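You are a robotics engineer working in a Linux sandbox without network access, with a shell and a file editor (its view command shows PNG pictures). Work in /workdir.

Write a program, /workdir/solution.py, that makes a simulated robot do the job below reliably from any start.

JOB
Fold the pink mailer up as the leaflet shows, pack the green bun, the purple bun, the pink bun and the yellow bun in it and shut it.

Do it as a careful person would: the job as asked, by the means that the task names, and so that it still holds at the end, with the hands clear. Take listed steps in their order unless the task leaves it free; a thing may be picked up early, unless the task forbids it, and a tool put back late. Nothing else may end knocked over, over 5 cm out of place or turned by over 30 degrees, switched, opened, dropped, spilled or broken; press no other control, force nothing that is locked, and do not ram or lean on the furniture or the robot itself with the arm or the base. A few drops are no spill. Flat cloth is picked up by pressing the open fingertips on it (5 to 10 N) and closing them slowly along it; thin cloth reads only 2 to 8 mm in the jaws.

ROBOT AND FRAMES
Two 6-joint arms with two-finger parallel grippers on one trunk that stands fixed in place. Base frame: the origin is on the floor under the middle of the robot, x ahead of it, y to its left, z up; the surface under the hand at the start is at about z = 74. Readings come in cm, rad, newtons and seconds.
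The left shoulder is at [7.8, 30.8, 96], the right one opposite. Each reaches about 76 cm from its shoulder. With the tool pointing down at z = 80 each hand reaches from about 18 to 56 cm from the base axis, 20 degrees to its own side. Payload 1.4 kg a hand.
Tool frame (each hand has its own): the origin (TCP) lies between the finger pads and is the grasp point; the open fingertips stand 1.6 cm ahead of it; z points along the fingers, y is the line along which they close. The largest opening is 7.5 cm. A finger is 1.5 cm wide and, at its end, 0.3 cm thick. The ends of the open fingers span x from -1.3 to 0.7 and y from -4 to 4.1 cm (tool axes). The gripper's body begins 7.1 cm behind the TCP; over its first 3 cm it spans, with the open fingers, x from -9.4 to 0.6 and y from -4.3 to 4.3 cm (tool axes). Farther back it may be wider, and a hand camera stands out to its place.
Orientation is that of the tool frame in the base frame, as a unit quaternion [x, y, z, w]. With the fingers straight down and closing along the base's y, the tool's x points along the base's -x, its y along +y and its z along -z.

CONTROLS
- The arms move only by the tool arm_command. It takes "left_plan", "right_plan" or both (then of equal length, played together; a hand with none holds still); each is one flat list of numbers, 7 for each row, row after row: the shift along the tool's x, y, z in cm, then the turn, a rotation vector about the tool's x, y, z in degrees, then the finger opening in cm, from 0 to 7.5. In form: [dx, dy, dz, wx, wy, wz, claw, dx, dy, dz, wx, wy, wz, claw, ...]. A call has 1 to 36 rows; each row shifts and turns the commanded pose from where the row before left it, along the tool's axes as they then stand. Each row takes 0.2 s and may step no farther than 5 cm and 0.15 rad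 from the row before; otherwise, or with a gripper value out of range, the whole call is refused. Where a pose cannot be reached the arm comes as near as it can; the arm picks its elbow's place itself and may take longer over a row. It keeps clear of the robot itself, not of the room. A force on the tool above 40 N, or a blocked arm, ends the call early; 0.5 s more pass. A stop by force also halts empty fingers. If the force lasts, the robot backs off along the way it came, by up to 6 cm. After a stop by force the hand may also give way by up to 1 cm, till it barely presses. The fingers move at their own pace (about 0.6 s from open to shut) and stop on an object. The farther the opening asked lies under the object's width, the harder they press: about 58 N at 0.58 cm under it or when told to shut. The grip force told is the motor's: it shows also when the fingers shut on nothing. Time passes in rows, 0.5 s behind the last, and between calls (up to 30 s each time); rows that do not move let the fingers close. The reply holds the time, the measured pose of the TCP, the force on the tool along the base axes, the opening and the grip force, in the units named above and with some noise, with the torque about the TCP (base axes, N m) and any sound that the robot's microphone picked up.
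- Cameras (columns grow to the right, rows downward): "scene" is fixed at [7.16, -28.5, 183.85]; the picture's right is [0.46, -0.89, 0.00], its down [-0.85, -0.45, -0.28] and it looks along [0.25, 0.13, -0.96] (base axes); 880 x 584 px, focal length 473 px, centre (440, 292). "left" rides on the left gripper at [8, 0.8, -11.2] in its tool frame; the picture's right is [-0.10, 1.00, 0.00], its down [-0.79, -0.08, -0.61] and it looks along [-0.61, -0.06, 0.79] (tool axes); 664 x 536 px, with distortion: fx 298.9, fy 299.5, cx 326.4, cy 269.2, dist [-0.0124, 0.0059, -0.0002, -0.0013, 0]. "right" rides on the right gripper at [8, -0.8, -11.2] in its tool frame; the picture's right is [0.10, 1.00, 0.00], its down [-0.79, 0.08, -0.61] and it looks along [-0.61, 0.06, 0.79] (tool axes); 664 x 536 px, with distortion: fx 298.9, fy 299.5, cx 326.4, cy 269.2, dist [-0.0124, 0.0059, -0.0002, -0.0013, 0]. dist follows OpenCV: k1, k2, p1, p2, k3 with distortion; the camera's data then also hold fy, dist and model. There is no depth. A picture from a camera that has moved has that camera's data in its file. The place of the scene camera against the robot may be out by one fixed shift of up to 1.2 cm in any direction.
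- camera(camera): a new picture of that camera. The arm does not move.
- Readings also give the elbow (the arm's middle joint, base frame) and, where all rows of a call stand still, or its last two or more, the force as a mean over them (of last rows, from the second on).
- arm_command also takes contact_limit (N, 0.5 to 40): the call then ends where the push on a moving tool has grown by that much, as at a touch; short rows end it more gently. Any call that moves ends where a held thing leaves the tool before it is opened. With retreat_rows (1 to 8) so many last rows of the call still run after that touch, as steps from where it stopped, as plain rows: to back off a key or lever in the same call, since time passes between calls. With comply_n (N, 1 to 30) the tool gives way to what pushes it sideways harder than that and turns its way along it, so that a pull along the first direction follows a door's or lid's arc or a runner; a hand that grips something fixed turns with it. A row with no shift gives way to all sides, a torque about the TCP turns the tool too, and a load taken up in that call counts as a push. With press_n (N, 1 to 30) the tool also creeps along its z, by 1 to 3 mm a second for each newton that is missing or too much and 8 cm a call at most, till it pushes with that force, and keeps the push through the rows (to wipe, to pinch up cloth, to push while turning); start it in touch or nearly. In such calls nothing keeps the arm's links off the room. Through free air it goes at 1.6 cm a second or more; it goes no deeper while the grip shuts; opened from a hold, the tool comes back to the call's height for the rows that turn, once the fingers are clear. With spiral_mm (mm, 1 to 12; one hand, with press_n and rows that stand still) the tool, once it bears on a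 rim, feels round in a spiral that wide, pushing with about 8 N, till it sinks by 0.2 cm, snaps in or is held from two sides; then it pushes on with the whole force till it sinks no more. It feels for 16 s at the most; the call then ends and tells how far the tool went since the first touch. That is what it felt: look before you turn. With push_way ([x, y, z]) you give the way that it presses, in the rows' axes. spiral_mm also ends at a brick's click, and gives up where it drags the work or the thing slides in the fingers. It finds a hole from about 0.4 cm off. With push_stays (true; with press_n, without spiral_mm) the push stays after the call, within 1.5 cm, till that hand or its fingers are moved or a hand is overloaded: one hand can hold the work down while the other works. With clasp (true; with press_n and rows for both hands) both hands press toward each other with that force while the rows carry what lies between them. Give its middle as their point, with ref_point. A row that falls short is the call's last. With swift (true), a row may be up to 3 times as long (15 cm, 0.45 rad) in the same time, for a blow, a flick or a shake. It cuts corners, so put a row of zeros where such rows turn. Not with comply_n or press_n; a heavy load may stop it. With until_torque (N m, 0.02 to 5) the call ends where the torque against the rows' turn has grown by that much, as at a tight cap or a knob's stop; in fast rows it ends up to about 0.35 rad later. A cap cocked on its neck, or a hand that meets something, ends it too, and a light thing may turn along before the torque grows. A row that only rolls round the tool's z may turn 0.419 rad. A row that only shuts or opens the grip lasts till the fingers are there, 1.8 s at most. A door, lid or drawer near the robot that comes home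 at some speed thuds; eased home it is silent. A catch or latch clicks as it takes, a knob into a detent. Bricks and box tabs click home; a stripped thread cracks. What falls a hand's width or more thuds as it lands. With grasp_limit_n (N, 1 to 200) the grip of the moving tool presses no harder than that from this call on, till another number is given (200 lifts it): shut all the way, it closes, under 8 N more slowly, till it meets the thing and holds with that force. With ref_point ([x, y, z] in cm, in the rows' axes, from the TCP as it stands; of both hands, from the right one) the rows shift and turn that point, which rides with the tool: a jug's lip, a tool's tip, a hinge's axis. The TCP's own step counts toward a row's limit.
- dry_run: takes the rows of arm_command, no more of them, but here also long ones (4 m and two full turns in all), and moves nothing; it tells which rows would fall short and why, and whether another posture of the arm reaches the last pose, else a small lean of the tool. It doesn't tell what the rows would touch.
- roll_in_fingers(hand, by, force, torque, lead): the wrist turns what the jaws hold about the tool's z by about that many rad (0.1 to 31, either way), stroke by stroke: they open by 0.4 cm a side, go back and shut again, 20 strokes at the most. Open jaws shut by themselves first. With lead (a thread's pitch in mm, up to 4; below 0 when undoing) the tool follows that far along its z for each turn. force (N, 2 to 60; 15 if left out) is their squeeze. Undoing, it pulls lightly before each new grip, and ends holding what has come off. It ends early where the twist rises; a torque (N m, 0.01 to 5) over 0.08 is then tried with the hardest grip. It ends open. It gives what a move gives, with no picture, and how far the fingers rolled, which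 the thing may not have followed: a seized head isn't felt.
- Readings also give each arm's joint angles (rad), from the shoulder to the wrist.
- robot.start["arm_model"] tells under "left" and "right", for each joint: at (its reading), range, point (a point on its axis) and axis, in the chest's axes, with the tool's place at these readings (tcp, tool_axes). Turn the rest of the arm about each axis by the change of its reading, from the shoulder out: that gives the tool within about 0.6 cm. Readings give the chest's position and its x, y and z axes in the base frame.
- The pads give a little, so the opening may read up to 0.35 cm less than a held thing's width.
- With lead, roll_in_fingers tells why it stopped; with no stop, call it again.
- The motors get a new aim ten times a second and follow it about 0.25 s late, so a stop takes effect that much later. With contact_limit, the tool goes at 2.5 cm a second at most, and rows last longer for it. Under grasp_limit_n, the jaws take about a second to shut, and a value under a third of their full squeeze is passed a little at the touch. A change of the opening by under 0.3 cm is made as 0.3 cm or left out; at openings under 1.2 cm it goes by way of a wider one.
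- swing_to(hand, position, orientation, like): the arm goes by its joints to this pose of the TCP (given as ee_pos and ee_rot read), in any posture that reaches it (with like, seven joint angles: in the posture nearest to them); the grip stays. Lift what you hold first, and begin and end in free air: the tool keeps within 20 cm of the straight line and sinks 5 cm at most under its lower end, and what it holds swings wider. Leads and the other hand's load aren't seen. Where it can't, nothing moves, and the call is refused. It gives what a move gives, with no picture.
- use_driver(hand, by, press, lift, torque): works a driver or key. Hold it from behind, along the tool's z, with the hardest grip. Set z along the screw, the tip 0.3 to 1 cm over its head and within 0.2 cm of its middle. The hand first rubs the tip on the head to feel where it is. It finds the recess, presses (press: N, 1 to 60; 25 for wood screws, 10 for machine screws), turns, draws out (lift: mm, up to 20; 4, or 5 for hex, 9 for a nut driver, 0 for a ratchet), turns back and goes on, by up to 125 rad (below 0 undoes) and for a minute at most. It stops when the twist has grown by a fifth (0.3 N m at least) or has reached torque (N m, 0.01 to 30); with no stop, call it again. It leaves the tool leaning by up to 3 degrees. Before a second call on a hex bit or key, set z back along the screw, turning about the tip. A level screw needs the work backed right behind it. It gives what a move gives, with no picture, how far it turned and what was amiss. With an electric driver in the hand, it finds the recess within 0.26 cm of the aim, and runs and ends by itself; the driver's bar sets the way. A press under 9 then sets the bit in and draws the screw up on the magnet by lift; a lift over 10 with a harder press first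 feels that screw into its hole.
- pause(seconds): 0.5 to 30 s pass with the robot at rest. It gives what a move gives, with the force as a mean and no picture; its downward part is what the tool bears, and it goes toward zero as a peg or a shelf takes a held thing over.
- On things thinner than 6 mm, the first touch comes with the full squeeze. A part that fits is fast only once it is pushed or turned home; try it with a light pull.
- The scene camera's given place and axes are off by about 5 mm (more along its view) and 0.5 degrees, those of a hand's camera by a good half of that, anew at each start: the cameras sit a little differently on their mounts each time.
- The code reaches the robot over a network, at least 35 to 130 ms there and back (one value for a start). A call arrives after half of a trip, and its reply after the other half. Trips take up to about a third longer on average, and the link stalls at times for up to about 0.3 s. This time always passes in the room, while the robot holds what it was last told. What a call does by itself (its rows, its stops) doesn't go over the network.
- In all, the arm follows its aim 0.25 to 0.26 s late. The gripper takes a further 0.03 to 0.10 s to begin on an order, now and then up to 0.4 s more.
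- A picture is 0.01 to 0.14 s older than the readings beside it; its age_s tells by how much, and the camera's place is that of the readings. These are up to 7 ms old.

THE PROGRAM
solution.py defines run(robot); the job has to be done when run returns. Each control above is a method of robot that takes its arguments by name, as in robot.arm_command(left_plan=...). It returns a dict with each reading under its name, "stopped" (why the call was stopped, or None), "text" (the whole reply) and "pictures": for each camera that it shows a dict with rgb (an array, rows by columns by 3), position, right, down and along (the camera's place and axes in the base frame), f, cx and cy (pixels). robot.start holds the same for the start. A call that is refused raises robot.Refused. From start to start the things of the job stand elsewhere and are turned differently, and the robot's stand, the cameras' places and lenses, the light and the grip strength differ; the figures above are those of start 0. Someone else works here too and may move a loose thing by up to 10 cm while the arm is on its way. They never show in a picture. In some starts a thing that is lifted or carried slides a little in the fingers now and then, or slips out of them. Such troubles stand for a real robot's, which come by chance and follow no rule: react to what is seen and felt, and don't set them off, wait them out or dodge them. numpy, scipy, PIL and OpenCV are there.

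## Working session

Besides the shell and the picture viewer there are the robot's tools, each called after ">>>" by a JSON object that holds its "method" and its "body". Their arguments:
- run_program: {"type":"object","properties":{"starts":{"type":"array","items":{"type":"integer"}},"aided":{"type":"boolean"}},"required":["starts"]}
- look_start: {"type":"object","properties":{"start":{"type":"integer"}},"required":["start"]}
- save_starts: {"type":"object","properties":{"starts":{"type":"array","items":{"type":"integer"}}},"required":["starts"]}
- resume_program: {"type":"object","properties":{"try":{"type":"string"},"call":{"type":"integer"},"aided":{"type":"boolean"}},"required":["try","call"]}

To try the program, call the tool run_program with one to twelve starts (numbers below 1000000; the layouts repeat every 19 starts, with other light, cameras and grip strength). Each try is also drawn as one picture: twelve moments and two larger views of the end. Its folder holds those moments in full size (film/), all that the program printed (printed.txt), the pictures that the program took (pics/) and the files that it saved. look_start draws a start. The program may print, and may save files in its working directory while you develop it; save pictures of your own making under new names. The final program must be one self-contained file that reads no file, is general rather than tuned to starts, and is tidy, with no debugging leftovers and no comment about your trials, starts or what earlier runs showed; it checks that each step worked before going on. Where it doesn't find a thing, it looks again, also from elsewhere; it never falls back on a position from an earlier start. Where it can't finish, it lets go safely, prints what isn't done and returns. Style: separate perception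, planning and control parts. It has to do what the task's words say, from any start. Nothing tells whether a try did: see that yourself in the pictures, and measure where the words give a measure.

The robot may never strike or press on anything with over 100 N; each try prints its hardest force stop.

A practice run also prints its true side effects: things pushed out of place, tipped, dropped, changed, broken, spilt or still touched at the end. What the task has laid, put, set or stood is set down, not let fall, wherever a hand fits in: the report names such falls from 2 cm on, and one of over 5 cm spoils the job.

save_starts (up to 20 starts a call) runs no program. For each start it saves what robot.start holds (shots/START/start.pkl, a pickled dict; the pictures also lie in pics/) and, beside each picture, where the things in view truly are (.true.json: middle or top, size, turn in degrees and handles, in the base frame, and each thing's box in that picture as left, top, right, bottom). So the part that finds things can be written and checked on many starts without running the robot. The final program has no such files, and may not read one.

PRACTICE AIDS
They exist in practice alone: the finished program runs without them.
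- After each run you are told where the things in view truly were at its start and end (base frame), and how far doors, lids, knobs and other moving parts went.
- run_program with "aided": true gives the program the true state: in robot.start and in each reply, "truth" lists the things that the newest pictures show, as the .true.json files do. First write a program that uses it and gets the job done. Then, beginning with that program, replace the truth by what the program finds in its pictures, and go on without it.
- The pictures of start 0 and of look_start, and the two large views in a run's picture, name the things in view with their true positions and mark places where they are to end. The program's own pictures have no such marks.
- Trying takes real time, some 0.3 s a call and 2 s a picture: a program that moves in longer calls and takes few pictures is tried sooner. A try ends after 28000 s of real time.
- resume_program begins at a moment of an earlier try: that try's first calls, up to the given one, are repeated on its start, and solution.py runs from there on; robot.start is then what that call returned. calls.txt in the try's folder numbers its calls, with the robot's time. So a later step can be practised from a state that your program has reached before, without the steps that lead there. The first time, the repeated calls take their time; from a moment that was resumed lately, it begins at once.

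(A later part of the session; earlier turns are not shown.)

```bash
cd /workdir/dev; cat src/34_buns.py; cat src/38_planbuns.py
```

```text
BUN_COLOURS = {"green": (-0.40, -0.45), "purple": (-0.20, 0.16), "pink": (-0.01, 0.0), "yellow": (-0.15, -0.38)}
PACK = np.vstack([block((-2.4, 2.4), (-2.4, 2.4), (0, 0.55)), block((-2.15, 2.15), (-2.15, 2.15), [BUN_HEIGHT])])


class BunFinder:
    """Finds the buns in a picture: each is a coloured swirl under a clear cover on a gold foot."""

    def __init__(self, view, world):
        self.view = view
        self.red, self.blue = view.red - view.card[0], view.blue - view.card[1]
        wood = view.wood > 0
        table = [np.median(layer[wood][::7]) for layer in (self.red, self.blue)] if wood.sum() > 2000 else (-0.07, -0.33)
        odd = np.clip((np.hypot((self.red - table[0]) / 0.07, (self.blue - table[1]) / 0.11) - 0.6) / 0.8, 0, 1)
        self.bare = (1 - odd).astype(np.float32)
        around = cv2.blur(view.light * self.bare, (71, 71)) / (cv2.blur(self.bare, (71, 71)) + 1e-4)
        self.pack = (odd * (view.light > around - 0.25) * ((view.light < around + 0.6) | (self.blue < -0.3))).astype(np.float32)
        self.gold = (self.pack * (self.blue < table[1] - 0.12) * (self.red > -0.25)).astype(np.float32)

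    def spots(self):
        """Small things of a bun's colour amid bare table, the likeliest first: (colour, pose)."""
        cell = 0.4
        xs, ys = np.arange(10, 88, cell), np.arange(-72, 72, cell)
        pixels, depth = self.view.project(np.stack(np.meshgrid(xs, ys, [TABLE + 2.1], indexing="ij"), -1)[:, :, 0])
        known = self.view.holds(pixels) & (depth > 8) & (depth < self.view.f / 2.5)
        radii = np.hypot(*np.meshgrid(*[np.arange(-15, 16) * cell] * 2))

        def mean(layer, inner, outer):
            ring = ((radii >= inner) & (radii <= outer)).astype(np.float32)
            return cv2.filter2D((sample(layer, pixels) * known).astype(np.float32), -1, ring / ring.sum())

        blob = mean(self.pack, 0, 2.6) * np.minimum(mean(self.bare, 4.2, 6.0) + 0.2, 1) * np.minimum(0.5 + 15 * mean(self.gold, 1.5, 4.5), 1)
        red, blue, found = mean(self.red, 0, 1.1), mean(self.blue, 0, 1.1), []
        for colour, hue in BUN_COLOURS.items():
            score = (blob * np.exp(-((red - hue[0]) / 0.14) ** 4 - ((blue - hue[1]) / 0.2) ** 4)).astype(np.float32)
            for _ in range(3):
                i, j = np.unravel_index(score.argmax(), score.shape)
                if score[i, j] > 0.3:
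                    found.append((float(score[i, j]), colour, on_table(xs[i], ys[j], 0)))
                score[max(i - 10, 0):i + 11, max(j - 10, 0):j + 11] = 0
        return [(colour, pose) for _, colour, pose in sorted(found, key=lambda spot: -spot[0])]

    def fit(self, guess, reach=2.0):
        """The pose near the guess at which the pack's silhouette fits best, and how well it does, from 0 to 1."""
        view, pose, score = self.view, guess, 0.0
        votes = self.pack * (1 - view.pink) - self.bare - 0.5 * view.pink
        for far, yaws in ((reach, np.arange(-45, 45, 7.5)), (0.6, np.arange(-8, 8.1, 2))):
            middle, depth = view.project(apply(pose, (0, 0, 2)))
            if depth < 6 or not view.holds(middle):
                return guess, 0.0
            dot = depth / view.f / 0.1
            slack, size = int(far / 0.1), 56
            patch = cv2.warpAffine(votes, np.c_[np.eye(2) * dot, size + slack - middle * dot], (2 * (size + slack) + 1,) * 2)
            tried = []
            for yaw in yaws:
                corners = (view.project(apply(pose @ turn("z", yaw), PACK))[0] - middle) * dot + size
                inside = cv2.fillConvexPoly(np.zeros((2 * size + 1,) * 2, np.uint8), cv2.convexHull(np.round(corners * 16).astype(np.int32)), 1, shift=4)
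                deep, clear = (cv2.distanceTransform(mask, cv2.DIST_L2, 3) for mask in (inside, 1 - inside))
                stencil = (inside * np.clip(1.5 - deep / 8, 0.15, 1) - (1 - inside) * np.clip(1.5 - clear / 8, 0, 1)).astype(np.float32)
                _, best, _, at = cv2.minMaxLoc(cv2.matchTemplate(patch, stencil / np.abs(stencil).sum(), cv2.TM_CCORR))
                tried.append((best, yaw, at))
            score, yaw, at = max(tried)
            point = meet_level(view.pose, view.rays(middle + (np.array(at) - slack) / dot), pose[2, 3] + 2)[0][0]
            pose = shift(*point[:2], pose[2, 3]) @ turn("z", yaw_of(pose) + yaw)
        return pose, float(score)

    def colour_at(self, pose):
        """The colour of the bun at this pose, or None if it has none of the four."""
        pixels = self.view.project(apply(pose, block(*[np.linspace(-0.7, 0.7, 4)] * 2, (1.7, 2.1, 2.5))))[0]
        hue = np.array([np.median(sample(layer, pixels)) for layer in (self.red, self.blue)])
        misses = {colour: np.linalg.norm((hue - own) * (1.4, 1)) for colour, own in BUN_COLOURS.items()}
        colour = min(misses, key=misses.get)
        return colour if misses[colour] < 0.26 else None

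    def buns(self):
        """For each colour that is seen, its pose and how well it fits."""
        found = {}
        for colour, guess in self.spots():
            pose, score = self.fit(guess)
            if score > found.get(colour, (None, 0.42))[1] and self.colour_at(pose) == colour:
                found[colour] = (pose, score)
        return found


    def on_table(self, colours):
        return {c: Bun(p) for c, (p, s) in self.buns().items() if c in colours}

    def near(self, guess, colour):
        if guess.toppled: return guess
        pose, score = self.fit(guess.pose, 3.0)
        note("sight", colour, pose3(pose), score)
        return Bun(pose) if score > 0.4 else None

# ======================================================================== planning: the buns

BERTHS, BUN_ROW, BUN_TILT = (8.15, 2.72, -2.72, -8.15), 1.3, 17.0
PACK_LEANS, TABLE_LEANS = (0, 10, 20, 30), (0, 10, 20, -10, 30, -20, 40, -30, 48, 54, 58)


def hand_for(pose):
    return "left" if pose[1, 3] > 0 else "right"


def in_tray(mailer, bun):
    return bool(mailer.locked()) and (np.abs(apply(inverse(mailer.pose), bun.pose[:3, 3])[:2]) < (HALF_DEPTH, HALF_LENGTH)).all()


def in_the_way(bun):
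    """Is a bun where the mailer and the hands will be while it is folded?"""
    return abs(bun.pose[1, 3]) < 41 and bun.pose[0, 3] < 62


def bun_grip(hand, lean, heading=0, tilt=0):
    """The tool in a bun's level frame: from above, and leaning back toward its camera. A flat reach holds with the very tips."""
    attitude = turn("z", heading) @ turn("x", tilt) @ upright(hand, 0, lean)
    return place((0, 0, 2.75 if abs(lean) > 30 else 3.0), attitude, (-0.3, 0, 0.5 + max(lean - 40, 0) / 25))


class Pick:
    """A way to take a bun. Fingers that come a little askew or tilted square it up as they shut."""
    FLOP = 22.0

    def __init__(self, world, colour, lean, heading, skew, tilt, righting):
        self.colour, self.lean, bun = colour, lean, world.buns[colour]
        self.hand, self.in_tray = hand_for(bun.pose), in_tray(world.mailer, bun)
        self.opening = 6.0 if self.in_tray else 7.5
        self.grip = bun_grip(self.hand, lean, heading + skew, tilt)
        back = turn("z", heading + skew) @ shift(-0.36 * max(lean - 25, 0), 0, 0)
        self.look = back @ bun_grip(self.hand, min(lean, 25), 0, tilt) @ shift(0, 0, -7)
        held = inverse(bun.frame()) @ bun.pose @ bun_grip(self.hand, lean, heading)
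        self.toppled = bun.toppled - 90 * righting
        self.leave = Bun(np.eye(4), self.toppled).frame(self.FLOP * righting) @ held
        self.score = self.room(world, bun.pose @ self.grip)

    def room(self, world, pose):
        """Room for the hand at this pose and on its way there."""
        poses = (pose, pose @ shift(0, 0, -7))
        return min(1.0, *(world.hand_score(self.hand, world.mailer, p, self.opening, without=[self.colour]) for p in poses))


def best_pick(world, colour, leans, headings=(0, 90, -90, 180), righting=False):
    best, tilts = None, (0, BUN_TILT, -BUN_TILT) if in_tray(world.mailer, world.buns[colour]) else (0,)
    for skew, tilt, lean, heading in itertools.product((0, 12, -12, 24, -24), tilts, leans, headings):
        cost = 0.004 * abs(lean) + 0.0002 * abs(heading) + 0.015 * abs(skew) + 0.01 * abs(tilt)
        if best is None or 1.0 - cost > best.score:
            pick = Pick(world, colour, lean, heading, skew, tilt, righting)
            pick.score -= cost
            best = pick if best is None or pick.score > best.score else best
    return best


def tidying_pick(world, colour):
    """The best way to move a bun aside; if it lies toppled, one that turns it back by a quarter on the way."""
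    if world.buns[colour].toppled:
        for leans, heading in (((-20, -28, -12), 0), ((48, 42, 54), 180)):
            pick = best_pick(world, colour, leans, [heading], righting=True)
            if pick.score > 0.1:
                return pick
    return best_pick(world, colour, TABLE_LEANS)


def within_reach(world, hand, pose):
    """The pose, drawn toward the shoulder if the elbow would be all but straight."""
    inward = unit((arm_foot(hand)[:3, 3] - pose[:3, 3]) * (1, 1, 0))
    for by in np.arange(0, 2.1, 0.25):
        q = world.cal[hand].joints_for(shift(*by * inward) @ pose)
        if q is not None and q[2] > JOINT_LOW[2] + 0.08:
            break
    return shift(*by * inward) @ pose


def best_siding(world, pick, near):
    """A free place for a bun at the hand's side of the table, close to the tool's present pose."""
    others = [bun.pose[:2, 3] for bun in world.buns.values()] + [(0, 0)]
    card, best = cKDTree(world.mailer.dots()[:, :2]), (-99.0, None)
    for x, y, yaw in itertools.product((32, 38, 44, 50), (45, 49), range(-180, 180, 45)):
        spot = on_table(x, SIDE[pick.hand] * y, yaw)
        free = min(np.linalg.norm(others - spot[:2, 3], axis=1).min() - 9, card.query(spot[:2, 3])[0] - 5,
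                   x - world.table_edge - 4, world.table_sides[pick.hand] - y - 4, 1.0)
        way = untwist(inverse(near) @ spot @ pick.leave)
        cost = 0.005 * np.linalg.norm(way[:3]) + 0.001 * np.linalg.norm(way[3:]) + 0.03 * (49 - y) + 0.05 * bool(yaw % 90)
        if free - cost > best[0]:
            best = max(best, (min(free, pick.room(world, spot @ pick.leave)) - cost, spot), key=lambda found: found[0])
    note("siding", pick.colour, "%.2f" % best[0], pose3(best[1]))  # DEV
    return Bun(best[1], pick.toppled)


def free_berths(world):
    taken = [min(BERTHS, key=lambda y: abs(y - bun.pose[1, 3])) for bun in world.packed.values()]
    return [y for y in BERTHS if y not in taken]


def sits_well(world, bun):
    """Does a bun stand upright at a free berth in the tray, clear of where the tuck goes in?"""
    (front, low, _), (_, high, _) = (f(bun.moved(inverse(world.mailer.pose)).dots(), axis=0) for f in (np.min, np.max))
    return in_tray(world.mailer, bun) and not bun.toppled and front > -4.0 and any(y - 3.4 < low and high < y + 3.4 for y in free_berths(world))


def best_berth(world, hand, following):
    """Where a bun enters the tray and where it is to stand, leaving room at the hand's own end for so many that follow."""
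    free = free_berths(world)[::SIDE[hand]]
    berth, low, high = free[min(following, len(free) - 1)], -8.8, 8.8
    for bun in world.packed.values():
        if bun.pose[1, 3] < berth:
            low = max(low, bun.dots()[:, 1].max() + BUN / 2 + 0.45)
        else:
            high = min(high, bun.dots()[:, 1].min() - BUN / 2 - 0.45)
    return np.clip((SIDE[hand] * BERTHS[0], berth), low, high) if low < high else np.full(2, (low + high) / 2)


def over_berth(hand, mailer, lean, y, up=0.0, ahead=0.0):
    """The tool with a bun that stands on its front edge, so that the wrist keeps off the lid. The camera is toward the hand's own end."""
    bun = Bun(mailer.pose @ shift(BUN_ROW - ahead, y, CARD + up))
    return bun.frame(-BUN_TILT) @ bun_grip(hand, lean, -90 * SIDE[hand])


def packing_poses(hand, mailer, lean, enter, berth):
    """The tool with a bun: low beside the tray, up and over its end wall, down in it, and at the berth."""
    s = SIDE[hand]
    stops = ((21 * s, 1.5, 1.0), (17 * s, 2.0, 1.0), (17 * s, 7.2, 1.0), (enter, 7.2, 1.0), (enter, 0.8, 0.0), (berth, 0.0, 0.0))
    return [over_berth(hand, mailer, lean, *stop) for stop in stops]


def tray_lookout(hand, mailer):
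    """From here the hand's camera sees all of the tray's floor."""
    return over_berth(hand, mailer, 0, 5 * SIDE[hand], 11.0, 0.0)


def lookouts():
    """Hands and their poses for looking over all of the table."""
    for (x, y), hand in itertools.product(((40, 36), (52, 22), (30, 22), (50, 44), (28, 50), (42, 6)), HANDS):
        yield hand, place((x, y * SIDE[hand], TABLE + 27), upright(hand, 0, 40 if x > 35 else 25))
```

```bash
cd /workdir/dev; cat src/70_pack.py; cat x_data.py; cat devtail.py
```

```text
class Packer(Hands):
    """Moves the buns."""
    SOFT_GRIP = 3.0

    def __init__(self, robot):
        super().__init__(robot)
        self.loads = {}

    def missing_buns(self):
        known = (*self.world.buns, *self.world.packed, *(pick.colour for pick in self.loads.values()))
        return [colour for colour in BUN_ORDER if colour not in known]

    def note_bun(self, colour, bun):
        world = self.world
        note("found", colour, pose3(bun.pose), bun.toppled, "in box", pose3(inverse(self.mailer.pose) @ bun.pose), sits_well(world, bun))  # DEV
        if sits_well(world, bun):
            world.packed[colour] = bun.moved(inverse(self.mailer.pose))
        else:
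            world.buns[colour] = bun

    def spot_buns(self, camera):
        if self.missing_buns():
            for colour, bun in BunFinder(self.rig.look(camera), self.world).on_table(self.missing_buns()).items():
                self.note_bun(colour, bun)

    def look_into_tray(self, hand):
        self.go(hand, tray_lookout(hand, self.mailer), 7.5)
        view = self.observe([hand]).views[0]
        for colour, bun in BunFinder(view, self.world).in_tray(self.missing_buns()).items():
            self.note_bun(colour, bun)
        self.stand_by(hand)

    def find_buns(self):
        """Look for the buns whose places aren't known: with the cameras as they stand, in the tray, then from all over the table."""
        for camera in CAMERAS[::-1]:
            self.spot_buns(camera)
        for hand in HANDS:
            if self.missing_buns() and self.mailer.locked() and self.world.hand_score(hand, self.mailer, tray_lookout(hand, self.mailer), 7.5) > 0:
                self.look_into_tray(hand)
        for hand, pose in lookouts():
            if self.missing_buns() and self.world.hand_score(hand, self.mailer, pose, 3.0) > 0.5:
                self.go(hand, pose)
                self.spot_buns(hand)
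                self.spot_buns("scene")
                self.stand_by(hand)
        if self.missing_buns():
            raise Setback("the %s bun was not found" % self.missing_buns()[0])

    def sight_bun(self, hand, colour, within):
        """Correct a bun's place from the hand's camera, by so many cm at most."""
        guess = self.world.buns.pop(colour)
        bun = BunFinder(self.rig.look(hand), self.world).near(guess, colour)
        if bun is None or np.linalg.norm((bun.pose - guess.pose)[:3, 3]) > within:
            raise Setback("the %s bun is not where it was" % colour)
        self.world.buns[colour] = bun

    def pick_bun(self, pick):
        rig, buns, hand, colour = self.rig, self.world.buns, pick.hand, pick.colour
        note("pick", colour, pick.score, pick.lean, buns[colour].toppled, pick.toppled, pick.in_tray)  # DEV
        self.go(hand, buns[colour].pose @ pick.look, 7.5)
        self.sight_bun(hand, colour, 4.5)
        pose = within_reach(self.world, hand, buns[colour].pose @ pick.grip)
        rig.move(hand, shift(0, 0, 0.4) @ pose @ shift(0, 0, -3.5), pick.opening, step=2.5)
        rig.retrim(hand, (1, 1, 1))
        self.sight_bun(hand, colour, 1.0)
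        rig.move(hand, pose, step=1.5)
        rig.settle(hand, 0.2)
        self.sight_bun(hand, colour, 1.0)
        rig.move(hand, pose, 0.0, rest=8, grasp_limit_n=self.SOFT_GRIP)
        show(self, hand, "bun w %.2f f %.1f" % (rig.width(hand), rig.state[hand + "_grasp_force"]))  # DEV
        buntruth(self, colour)  # DEV
        del buns[colour]
        self.loads[hand] = pick
        rig.move(hand, shift(0, 0, 7.5 if pick.in_tray else 2.5) @ pose @ shift(0, 0, -max(pick.lean - 30, 0) / 25), step=1.0, rest=2)
        self.check_load(hand)

    def holds_bun(self, hand):
        return hand in self.loads and 3.6 < self.rig.width(hand) < 6.3

    def check_load(self, hand):
        if not self.holds_bun(hand):
            raise Setback("the %s bun is not in the hand" % self.loads.pop(hand).colour)

    def set_bun_down(self, hand, pose, spare):
        """Lower the held bun till the tool is at this pose, open the fingers by so much and draw back."""
        rig = self.rig
        rig.move(hand, shift(0, 0, 0.6) @ pose, step=1.5)
        rig.settle(hand)
        rig.move(hand, shift(0, 0, -0.2) @ pose, step=0.4)
        show(self, hand, "set w %.2f" % rig.width(hand))  # DEV
        self.check_load(hand)
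        rig.move(hand, rig.goal(hand), rig.width(hand) + spare, rest=3, holding=False)
        del self.loads[hand]
        rig.move(hand, pose @ shift(0, 0, -7), step=1.5, holding=False)

    def put_aside(self, hand):
        """Set the held bun down at the side of the table."""
        self.check_load(hand)
        pick = self.loads[hand]
        bun = best_siding(self.world, pick, self.rig.at(hand))
        self.go(hand, shift(0, 0, 2.5) @ bun.pose @ pick.leave, load=3.4)
        self.set_bun_down(hand, bun.pose @ pick.leave, 2.5)
        self.world.buns[pick.colour] = bun
        self.rig.look(hand)  # DEV
        buntruth(self, pick.colour)  # DEV

    def handy(self, colour):
        """Can this bun be packed from where and as it is?"""
        bun = self.world.buns[colour]
        return not bun.toppled and not in_tray(self.mailer, bun) and best_pick(self.world, colour, PACK_LEANS).score > 0.4

    def tidy(self, picks):
        """Move aside the bun that is the easiest to take."""
        pick = max(picks, key=lambda pick: pick.score)
        self.pick_bun(pick)
        self.put_aside(pick.hand)
        self.park(pick.hand)

    def clear_table(self):
        """Set aside the buns that are in the way of the folding, or can't be packed from where they are."""
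        self.find_buns()
        for _ in range(len(BUN_ORDER) + 2):
            waiting = [colour for colour, bun in self.world.buns.items() if in_the_way(bun) or not self.handy(colour)]
            if waiting:
                self.tidy([tidying_pick(self.world, colour) for colour in waiting])

    def centre_tray(self):
        """Bring the tray to where each bun that is left can be put in."""
        def poses(hand):
            count = sum(hand_for(bun.pose) == hand for bun in self.world.buns.values())
            berths = best_berth(self.world, hand, count - 1) if count else None
            return lambda m: [] if berths is None else [packing_poses(hand, m, 10, *berths)[i] for i in (0, 3, 5)]

        holder = next(iter(self.grips), OTHER[hand_for(self.mailer.pose)])
        self.present(self.steady(holder), poses(OTHER[holder]), (33, 0, 0), staying=False, own_poses=poses(holder))

    def pack(self, colour):
        rig, world = self.rig, self.world
        self.find_buns()
        for _ in range(3):
            if colour in world.buns and not self.handy(colour):
                self.release_all()
                self.tidy([tidying_pick(world, colour)])
        if colour in world.packed:
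            return
        pick = best_pick(world, colour, PACK_LEANS)
        hand = pick.hand
        berths = best_berth(world, hand, sum(hand_for(bun.pose) == hand for bun in world.buns.values()) - 1)
        if self.grips or world.reach_score(hand, self.mailer, packing_poses(hand, self.mailer, pick.lean, *berths)) < 0.3:
            self.centre_tray()
        self.pick_bun(pick)
        if rig.width(hand) > BUN + 0.35:
            raise Setback("the %s bun sits askew in the hand" % colour)
        beside, *over, low, there = packing_poses(hand, self.mailer, pick.lean, *berths)
        self.go(hand, beside, load=3.4)
        rig.retrim(hand, (1, 1, 1))
        self.check_load(hand)
        rig.move(hand, [*over, low], step=1.5)
        self.set_bun_down(hand, there, 0.9)
        self.look_into_tray(hand)
        buntruth(self, colour)  # DEV
        if colour not in world.packed:
            raise Setback("the %s bun does not sit well in the mailer" % colour)


def which(robot):
    return {527:'069_start2',539:'069_start3',538:'069_start4',576:'069_start8'}[int(robot.start['t'])]
SHOTS=[]
def shot(job,cam,tag):
    v=job.rig.look(cam); spy=job.rig.robot
    SHOTS.append(dict(tag=tag,name=cam,pose=v.pose,lens=v.lens,dist=v.dist,png=cv2.imencode('.png',v.rgb)[1],card=job.rig.card_colour[cam],mailer=(job.mailer.pose,job.mailer.angles),
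        buns={c:(b.pose,b.toppled) for c,b in job.world.buns.items()},packed={c:(b.pose,b.toppled) for c,b in job.world.packed.items()},
        truth={n:t for n,t in spy.truth.items() if n.endswith(' bun') or n=='pink mailer'}))
    pickle.dump(SHOTS,open('shots.pkl','wb'))
def around(job,hand,colour,tag):
    b=job.world.buns[colour]
    for heading,lean in ((0,0),(90,20),(180,25),(-90,0)):
        p=b.pose@Pick(job.world,colour,lean,heading,0,0,False).look
        if job.world.hand_score(hand,job.mailer,p,7.5)>0.3:
            job.go(hand,p,7.5); shot(job,hand,tag)
    job.stand_by(hand); shot(job,'scene',tag); shot(job,hand,tag)
    p=[p for h,p in lookouts() if h==hand][0]
    job.go(hand,p); shot(job,hand,tag); job.park(hand)
def topple(job,colour):
    w=job.world; b=w.buns[colour]
    picks=[best_pick(w,colour,(48,),[0],righting=-1),best_pick(w,colour,(-20,),[180],righting=-1)]
    job.tidy(picks)
def tray_shots(job,tag):
    for h in HANDS:
        job.go(h,tray_lookout(h,job.mailer),7.5); job.observe([h]); shot(job,h,tag); job.stand_by(h)
    shot(job,'scene',tag); buntruth(job)
def put(job,colour,y,yaw,x=0,drop=0):
    w=job.world; rig=job.rig; b=w.buns[colour]
    pick=best_pick(w,colour,(0,10)); hand=pick.hand; job.pick_bun(pick)
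    beside,*over,low,there=packing_poses(hand,job.mailer,pick.lean,y,y)
    job.go(hand,beside,load=3.4); rig.retrim(hand,(1,1,1)); rig.move(hand,over,step=1.5)
    there=shift(*there[:3,3])@shift(x,0,drop)@turn('z',yaw)@shift(*-there[:3,3])@there
    job.set_bun_down(hand,there,0.9)
    w.packed[colour]=Bun(shift(BUN_ROW+x,y,CARD)@turn('z',yaw),b.toppled)
    job.stand_by(hand)
@guarded
def run(robot):
    name=which(robot); job=load(robot,name,'lock_right_end'); w=job.world
    a,b,c,d={'069_start2':('green','purple','pink','yellow'),'069_start3':('pink','yellow','green','purple'),'069_start4':('yellow','green','purple','pink'),'069_start8':('purple','pink','yellow','green')}[name]
    job.centre_tray()
    def safe(f,*args):
        try: f(*args)
        except Setback:
            trace(); job.recover([]); 
            for h in HANDS: shot(job,h,'slip')
            shot(job,'scene','slip'); buntruth(job)
            for colour in job.missing_buns():
                t=job.rig.robot.truth[colour+' bun']; m=job.rig.robot.truth['pink mailer']
                p=job.mailer.pose@inverse(on_table(*m['centre'][:2],(m['yaw']+180)%180-90))@on_table(*t['centre'][:2],t['yaw'])
                (w.packed if in_tray(job.mailer,Bun(p)) else w.buns)[colour]=Bun(inverse(job.mailer.pose)@p if in_tray(job.mailer,Bun(p)) else p)
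    hand=hand_for(w.buns[a].pose)
    safe(topple,job,a); safe(around,job,hand,a,'side '+a)
    safe(topple,job,a); safe(around,job,hand,a,'top '+a)
    safe(lambda:job.tidy([tidying_pick(w,a)])); safe(around,job,hand,a,'side '+a)
    safe(lambda:job.tidy([tidying_pick(w,a)])); safe(around,job,hand,a,'up '+a)
    for colour in (a,b,c,d):
        if not job.handy(colour): safe(lambda:job.tidy([tidying_pick(w,colour)]))
    safe(topple,job,d); safe(around,job,hand_for(w.buns[d].pose),d,'side '+d)
    for colour,args in ((a,(2.72,0)),(b,(-3.5,15,-0.5,4.0)),(c,(8.15,0)),(d,(-8.6,0,0,1.0))):
        safe(put,job,colour,*args); safe(tray_shots,job,'tray '+colour)
# ---------------------------------------------------------------- development aids
import pickle, os, time, json
np.set_printoptions(precision=2, suppress=True, linewidth=220)
def note(*a):
    with open('log.txt', 'a') as f: f.write(' '.join('%.2f' % x if isinstance(x, float) else str(x) for x in a) + '\n')
def views_px(v, cal, tips):
    l = apply(inverse(cal.mount()), FINGERTIPS); return ((tips - l[:, :2] / l[:, 2:]) * v.f).ravel()
class Spy:
    def __init__(s, robot, n=0):
        s.r = robot; s.n = n; s.start = robot.start; s.Refused = robot.Refused; s.truth = {}; s.now = []; s.t = 0; s.see(robot.start)
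    def see(s, r):
        if r.get('truth'):
            s.now = r['truth']
            for t in r['truth']: s.truth[t['name']] = t
        s.t = r.get('t', s.t)
    def __getattr__(s, k):
        f = getattr(s.r, k)
        def call(**kw):
            r = f(**kw); s.n += 1; s.see(r)
            if k not in ('camera', 'dry_run'):
                extra = [l[:170] for l in r['text'].split('\n') if not l.startswith(('t:', 'left_', 'right_', 'chest', 'left joints allow', 'right joints allow', 'stops so far'))]
                if extra: note('  !! call', s.n, extra)
            return r
        return call
def ang(job):
    spy = job.rig.robot; ab = lambda n: ''.join(x[0] for x in n.replace('pink mailer ', '').split())
    m = spy.truth.get('pink mailer')
    if m is None: return ''
    return '(%.1f %.1f %.0f%s) ' % (m['centre'][0], m['centre'][1], (m['yaw'] + 180) % 180 - 90, ' tilt%d' % m['tilt'] if m['tilt'] else '') + ' '.join('%s=%.1f' % (ab(t['name']), t['now']) for t in sorted(spy.now, key=lambda t: t['name']) if abs(t.get('now', 0)) > 0.7)
def pose3(p): return '%.2f %.2f %.1f'%(p[0,3],p[1,3],yaw_of(p))
def abbr(n): return ''.join(x[0] for x in n.split())
def show(job, h, tag='', spot=(0, 0, 0)):
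    rig = job.rig; Fi = inverse(job.mailer.pose); p = apply(Fi @ rig.at(h), spot); c = apply(Fi @ rig.goal(h), spot); f = Fi[:3, :3] @ rig.force(h)
    r = Fi[:3,:3] @ rig.goal(h)[:3,:3] @ untwist(inverse(rig.goal(h)) @ rig.at(h))[3:]
    note('t%d #%d'%(rig.robot.t,rig.robot.n), tag, h[0], 'p %.1f %.1f %.1f' % tuple(p), 'e %.2f %.2f %.2f' % tuple(p - c), 'r %.1f %.1f %.1f'%tuple(r), 'F %.0f %.0f %.0f' % tuple(f), '|', ang(job))
def report(job, views, fit):
    m=fit.mailer; spy=job.rig.robot
    note('t%d #%d see'%(spy.t,spy.n), ''.join(v.name[0] for v in views), pose3(m.pose), 'moved', untwist(inverse(job.mailer.pose)@m.pose)[[0,1,5]], 'share %.2f/%d'%fit.share(), ' '.join('%s=%.0f'%(abbr(n),a) for n,a in m.angles.items() if abs(a)>2.5), '|', ang(job))
    for v,c in zip(views,fit.cameras):
        told=v.pose; v.pose=c; o=Outline(v,m); s=o.support(); cov=o.covered(); v.pose=told; im=v.rgb[...,::-1].copy()
        for p,ss,cc in zip(o.pixels,s,cov):
            cv2.circle(im,tuple(int(x) for x in np.round(p*16)),18,(160,160,160) if cc else (0,200,0) if ss>0.5 else (255,0,0) if ss>0.2 else (0,0,255),-1,cv2.LINE_AA,4)
        cv2.imwrite('fit_%03d_%s.jpg'%(spy.n,v.name),im)
    pickle.dump((job.mailer,m,[(v.name,v.pose,v.lens,v.dist,cv2.imencode('.png',v.rgb)[1],job.rig.card_colour[v.name]) for v in views],tang(job)),open('obs_%03d.pkl'%spy.n,'wb'))
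def true_buns(job):
    for n,t in job.rig.robot.truth.items():
        if n.endswith(' bun'): job.world.buns[n.split()[0]]=on_table(t['centre'][0],t['centre'][1],t['yaw'])
def guarded(f):
    def run(robot):
        try: f(robot)
        except Exception:
            import traceback; note(traceback.format_exc())
    return run
def save(job, name):
    spy = job.rig.robot; job.rig.robot = None
    pickle.dump((job.__dict__, spy.n), open('ck_%s.pkl' % name, 'wb')); job.rig.robot = spy
    note('== checkpoint', name, 'call', spy.n, 't', float(spy.t), ang(job))
class _U(pickle.Unpickler):
    def find_class(s, m, n): return globals()[n] if n in globals() and not m.startswith(('numpy', 'scipy', 'builtins')) else super().find_class(m, n)
def load(robot, run, name):
    d, n = _U(open('/workdir/runs/%s/ck_%s.pkl' % (run, name), 'rb')).load()
    job = Job.__new__(Job); job.__dict__.update(d); job.rig.robot = Spy(robot, n); job.mailer = Mailer(job.mailer.pose, job.mailer.angles)
    if not hasattr(job.world,'table_sides'): job.world.table_sides={h:58 for h in HANDS}
    if not hasattr(job.rig,'trim'): job.rig.trim={h:np.zeros(3) for h in HANDS}
    for k,v in dict(idle=set(),grips={},loads={},packed=[],locked_ends=set()).items(): job.__dict__.setdefault(k,v)
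    job.rig.__dict__.setdefault('clicks',0)
    job.world.__dict__.setdefault('packed',{})
    job.world.buns={c:(b if isinstance(b,Bun) else Bun(b)) for c,b in job.world.buns.items()}
    return job
TN = {'front': 'front wall', 'back': 'back wall', 'lid': 'lid', 'tuck': 'tuck flap'}
for _s in HANDS: TN.update({_s+' front ear': _s+' front ear', _s+' back ear': _s+' back ear', _s+' wing': _s+' lid wing', _s+' outer': _s+' outer wall', _s+' top': _s+' wall top', _s+' inner': _s+' inner wall'})
def tang(job):
    tr = job.rig.robot.truth
    return {k: float(tr['pink mailer '+v]['now']) for k, v in TN.items() if 'pink mailer '+v in tr}
import sys, types
_m = types.ModuleType('solmod'); sys.modules['solmod'] = _m
for _k, _v in list(globals().items()):
    if isinstance(_v, type) and _v.__module__ == __name__: _v.__module__ = 'solmod'; setattr(_m, _k, _v)
def margin(job,h,p):
    q=job.rig.cal[h].joints_for(p)
    return -99 if q is None else np.degrees(np.minimum(q-JOINT_LOW,JOINT_HIGH-q).min())
def resync(job, robot, n):
    rig=job.rig; rig.state=robot.start; rig.robot.n=n
    for h in HANDS: rig.aim[h]=rig.read(h); rig.opening[h]=0.0 if rig.width(h)<0.7 else min(7.5,rig.width(h))
def buntruth(job, colour=''):
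    tr=job.rig.robot.truth; m=tr.get('pink mailer')
    if m is None: return
    M=on_table(m['centre'][0],m['centre'][1],(m['yaw']+180)%180-90)
    for t in job.rig.robot.now:
        if t['name'].endswith(colour+' bun') and 'goal' not in t['name']: note('   ',t['name'],t['centre'],'in box',apply(inverse(M),t['centre']),'yaw %.0f'%((t['yaw']-m['yaw']+45)%90-45),'tilt',t['tilt'])
def trace():
    import traceback; e=sys.exc_info()[1]; note('XX',repr(e),' '.join('%s:%d'%(x.name,x.lineno) for x in traceback.extract_tb(e.__traceback__)[1:]))
def step_no(job,what): return [i for i,s in enumerate(job.steps()) if what in s[0]][0]
```

```bash
cd /workdir/dev; cat src/00_geometry.py src/20_mailer.py
```

```text
"""Fold a roll-end mailer, pack four buns in it and shut it (cm, degrees unless said)."""
import contextlib
import itertools
import re

import cv2
import numpy as np
from scipy.ndimage import map_coordinates
from scipy.optimize import least_squares
from scipy.sparse.csgraph import dijkstra
from scipy.spatial import ConvexHull, cKDTree
from scipy.spatial.transform import Rotation

HANDS = ("left", "right")
CAMERAS = ("left", "right", "scene")
SIDE = {"left": 1, "right": -1}
OTHER = {"left": "right", "right": "left"}
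TABLE = 74.0


class Unfinished(Exception):
    """The job cannot be brought to its end."""


class Setback(Exception):
    """A move went wrong; its step may be tried again."""


class FellShort(Setback):
    """An arm could not take a pose."""


# ======================================================================== geometry

def sind(a):
    return np.sin(np.radians(a))


def cosd(a):
    return np.cos(np.radians(a))


def unit(v):
    v = np.asarray(v, float)
    return v / np.linalg.norm(v)


def shift(x, y, z):
    m = np.eye(4)
    m[:3, 3] = x, y, z
    return m


def spin(axis, rad):
    """Turn about the x (0), y (1) or z (2) axis."""
    m = np.eye(4)
    j, k = (axis + 1) % 3, (axis + 2) % 3
    m[j, j] = m[k, k] = np.cos(rad)
    m[k, j] = np.sin(rad)
    m[j, k] = -m[k, j]
    return m


def turn(axis, degrees):
    return spin("xyz".index(axis), np.radians(degrees))


def twist(x):
    """Pose from a shift and a rotation vector in degrees."""
    m = shift(*x[:3])
    m[:3, :3] = cv2.Rodrigues(np.radians(np.asarray(x[3:6], float)))[0]
    return m


def untwist(m):
    return np.r_[m[:3, 3], Rotation.from_matrix(m[:3, :3]).as_rotvec(degrees=True)]


def inverse(m):
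    out = np.eye(4)
    out[:3, :3] = m[:3, :3].T
    out[:3, 3] = -m[:3, :3].T @ m[:3, 3]
    return out


def apply(m, points):
    return np.asarray(points, float) @ m[:3, :3].T + m[:3, 3]


def aim(z, x):
    """Orientation with its z along z and its x as near to x as can be."""
    z = unit(z)
    x = unit(np.asarray(x, float) - z * np.dot(x, z))
    m = np.eye(4)
    m[:3, :3] = np.stack([x, np.cross(z, x), z], 1)
    return m


def place(point, attitude, spot=(0, 0, 0)):
    """Tool pose that brings the tool's own point `spot` to `point`."""
    return shift(*point) @ attitude @ shift(*(-np.asarray(spot, float)))


def blend(a, b, s):
    m = a @ twist(np.r_[0, 0, 0, untwist(inverse(a) @ b)[3:] * s])
    m[:3, 3] = a[:3, 3] * (1 - s) + b[:3, 3] * s
    return m


def block(xs, ys, zs):
    return np.array([(x, y, z) for x in xs for y in ys for z in zs], float)


def on_table(x, y, yaw):
    return shift(x, y, TABLE) @ turn("z", yaw)


def yaw_of(m):
    return np.degrees(np.arctan2(m[1, 0], m[0, 0]))


# ======================================================================== model of the mailer
# The mailer's frame: origin on the table under the base's middle, x toward the lid, y to the left.

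CARD = 0.3
HALF_DEPTH = 5.15
HALF_LENGTH = 12.84
WALL = 6.28
HALF_OUTLINE = np.array([
    (27.05, 0), (27.05, 9.23), (26.86, 10.0), (26.42, 10.63), (25.76, 11.06), (25.01, 11.25), (21.41, 11.25),
    (21.41, 11.75), (20.74, 11.76), (18.85, 17.1), (15.9, 17.1), (14.19, 15.87), (12.77, 14.44), (11.97, 13.07),
    (11.69, 11.8), (11.44, 11.8), (11.44, 12.55), (11.23, 12.55), (11.08, 14.77), (9.64, 17.25), (5.88, 17.25),
    (5.48, 16.87), (5.47, 12.55), (5.28, 12.55), (5.3, 19.19), (4.88, 19.19), (4.88, 19.82), (4.58, 25.94),
    (1.06, 25.94), (0.85, 26.2), (-0.85, 26.2), (-1.06, 25.94), (-4.58, 25.94), (-4.88, 19.82), (-4.88, 19.19),
    (-5.3, 19.19), (-5.28, 12.55), (-5.47, 12.55), (-5.48, 16.87), (-5.88, 17.25), (-9.64, 17.25),
    (-11.08, 14.77), (-11.23, 12.55), (-11.42, 12.55), (-11.42, 1.09), (-10.95, 0.99), (-10.65, 0.76),
    (-10.43, 0.45), (-10.33, 0)])
OUTLINE = np.vstack([HALF_OUTLINE, HALF_OUTLINE[-2:0:-1] * (1, -1)])
SLOTS = [np.array([(-1.08, 11.98), (1.08, 11.98), (1.08, 12.42), (-1.08, 12.42)]) * (1, s) for s in (1, -1)]


class FlatBlank:
    """Signed distance (below 0 inside) to the outline of the flat blank."""
    DOTS, ORIGIN = 20, np.array([30.0, 40.0])

    def __init__(self):
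        solid = np.zeros((80 * self.DOTS, 80 * self.DOTS), np.uint8)
        for polygon, value in [(OUTLINE, 1)] + [(slot, 0) for slot in SLOTS]:
            corners = np.round((polygon + self.ORIGIN)[:, ::-1] * self.DOTS * 16).astype(np.int32)
            cv2.fillPoly(solid, [corners], value, shift=4)
        inside, outside = (cv2.distanceTransform(m, cv2.DIST_L2, cv2.DIST_MASK_PRECISE) for m in (solid, 1 - solid))
        self.field = np.where(solid, 1 - inside, outside) / self.DOTS

    def distance(self, points):
        cells = (np.asarray(points)[..., :2] + self.ORIGIN) * self.DOTS
        return map_coordinates(self.field, [cells[..., 0], cells[..., 1]], order=1, mode="nearest")


BLANK = FlatBlank()


def _panels():
    """Each panel's outline, and its hinge: parent, the way it lies out when flat, how far out its crease is."""
    def whole(half):
        return np.vstack([half, np.array(half)[::-1] * (1, -1)])

    rim = HALF_OUTLINE
    shapes = {"base": whole([(5.15, HALF_LENGTH), (-5.15, HALF_LENGTH)]),
              "front": whole([(-5.15, 12.5), (-11.42, 12.5), *rim[-5:-1]]),
              "back": whole([(11.43, 12.5), (5.15, 12.5)]),
              "lid": whole([(21.41, 11.7), (11.43, 11.7)]),
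              "tuck": whole(rim[1:7])}
    hinges = {"front": ("base", (-1, 0), HALF_DEPTH), "back": ("base", (1, 0), HALF_DEPTH),
              "lid": ("back", (1, 0), 11.43), "tuck": ("lid", (1, 0), 21.41)}
    for side, s in SIDE.items():
        for name, parent, far, shape in (
                ("front ear", "front", 12.5, rim[17:23] * (-1, 1)), ("back ear", "back", 12.5, rim[17:23]),
                ("wing", "lid", 11.7, rim[8:15]),
                ("outer", "base", HALF_LENGTH, [(5.3, HALF_LENGTH), (5.3, 19.14), (-5.3, 19.14), (-5.3, HALF_LENGTH)]),
                ("top", side + " outer", 19.14, [(4.88, 19.14), (4.88, 19.8), (-4.88, 19.8), (-4.88, 19.14)]),
                ("inner", side + " top", 19.8, rim[26:34])):
            shapes[side + " " + name] = np.array(shape) * (1, s)
            hinges[side + " " + name] = (parent, (0, s), far)
    return shapes, hinges


SHAPES, HINGES = _panels()


def along_rim(polygon, spacing):
    """Evenly spread points on a polygon's sides, with the direction of the side at each."""
    points, ways = [], []
    for a, b in zip(polygon, np.roll(polygon, -1, axis=0)):
        count = max(1, int(round(np.linalg.norm(b - a) / spacing)))
        points += [a + (b - a) * (i + 0.5) / count for i in range(count)]
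        ways += [unit(b - a)] * count
    return np.array(points), np.array(ways)


def _dots(polygon):
    low, high = polygon.min(0), polygon.max(0)
    grid = [(x, y) for x in np.arange(low[0] + 0.6, high[0], 1.2) for y in np.arange(low[1] + 0.6, high[1], 1.2)
            if cv2.pointPolygonTest(polygon.astype(np.float32), (x, y), False) > 0]
    flat = np.vstack([polygon, along_rim(polygon, 0.7)[0], np.reshape(grid, (-1, 2))])
    return np.c_[flat, np.full(len(flat), CARD / 2)]


DOTS = {name: _dots(polygon) for name, polygon in SHAPES.items()}


def crease(name, angle):
    """How a panel is moved against its parent when it is folded by this angle."""
    _, (x, y), far = HINGES[name]
    centre = np.array([x * far, y * far, CARD / 2])
    m = spin(0, np.radians(y * angle)) if y else spin(1, np.radians(-x * angle))
    m[:3, 3] = centre - m[:3, :3] @ centre
    return m


def lineage(name):
    """A panel and all those by which it hangs on the base."""
    return [name] + (lineage(HINGES[name][0]) if name in HINGES else [])


class Mailer:
    """Where the mailer stands and how far each crease is folded. The base's angle is its tilt about the back crease."""

    def __init__(self, pose, angles=None):
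        self.pose = pose
        self.angles = dict(dict.fromkeys(SHAPES, 0.0), **(angles or {}))
        self._frames = {"base": pose @ shift(HALF_DEPTH, 0, 0) @ turn("y", self.angles["base"]) @ shift(-HALF_DEPTH, 0, 0)}

    def folded(self, changes):
        return Mailer(self.pose, dict(self.angles, **changes))

    def moved(self, pose):
        return Mailer(pose, self.angles)

    def locked(self):
        """The panels of the ends that are rolled over, and the walls that they hold."""
        ends = tuple(side for side in HANDS if self.angles[side + " top"] + self.angles[side + " inner"] > 170)
        return [name for name in SHAPES if name.startswith(ends) and not name.endswith("wing")] + ["front", "back"] * bool(ends)

    def frame(self, name):
        """Takes a panel's points from the flat blank to the base frame."""
        if name not in self._frames:
            self._frames[name] = self.frame(HINGES[name][0]) @ crease(name, self.angles[name])
        return self._frames[name]

    def frames(self):
        return np.array([self.frame(name) for name in SHAPES])

    def dots(self, without=()):
        """Points all over the card."""
        return np.vstack([apply(self.frame(name), DOTS[name]) for name in SHAPES if name not in without])


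BUN, BUN_HEIGHT = 4.8, 4.0
BUN_ORDER = ("green", "purple", "pink", "yellow")


class Bun:
    """A bun in its pack: the level frame under its middle, and how far it has toppled about that frame's y."""
    DOTS = block(np.linspace(-BUN / 2, BUN / 2, 5), np.linspace(-BUN / 2, BUN / 2, 5), np.linspace(0, BUN_HEIGHT, 4))

    def __init__(self, pose, toppled=0):
        self.pose, self.toppled = pose, toppled
        self.length, self.height = (BUN_HEIGHT, BUN) if toppled == 90 else (BUN, BUN_HEIGHT)

    def moved(self, change):
        return Bun(change @ self.pose, self.toppled)

    def frame(self, tilt=0):
        """The pack's own frame, in the middle of its foot. With a tilt, the pack stands on an edge."""
        edge = np.sign(tilt) * self.length / 2
        middle = self.pose @ place((edge, 0, 0), turn("y", tilt), (edge, 0, -self.height / 2))
        return middle @ turn("y", self.toppled) @ shift(0, 0, -BUN_HEIGHT / 2)

    def dots(self):
        return apply(self.frame(), self.DOTS)
```

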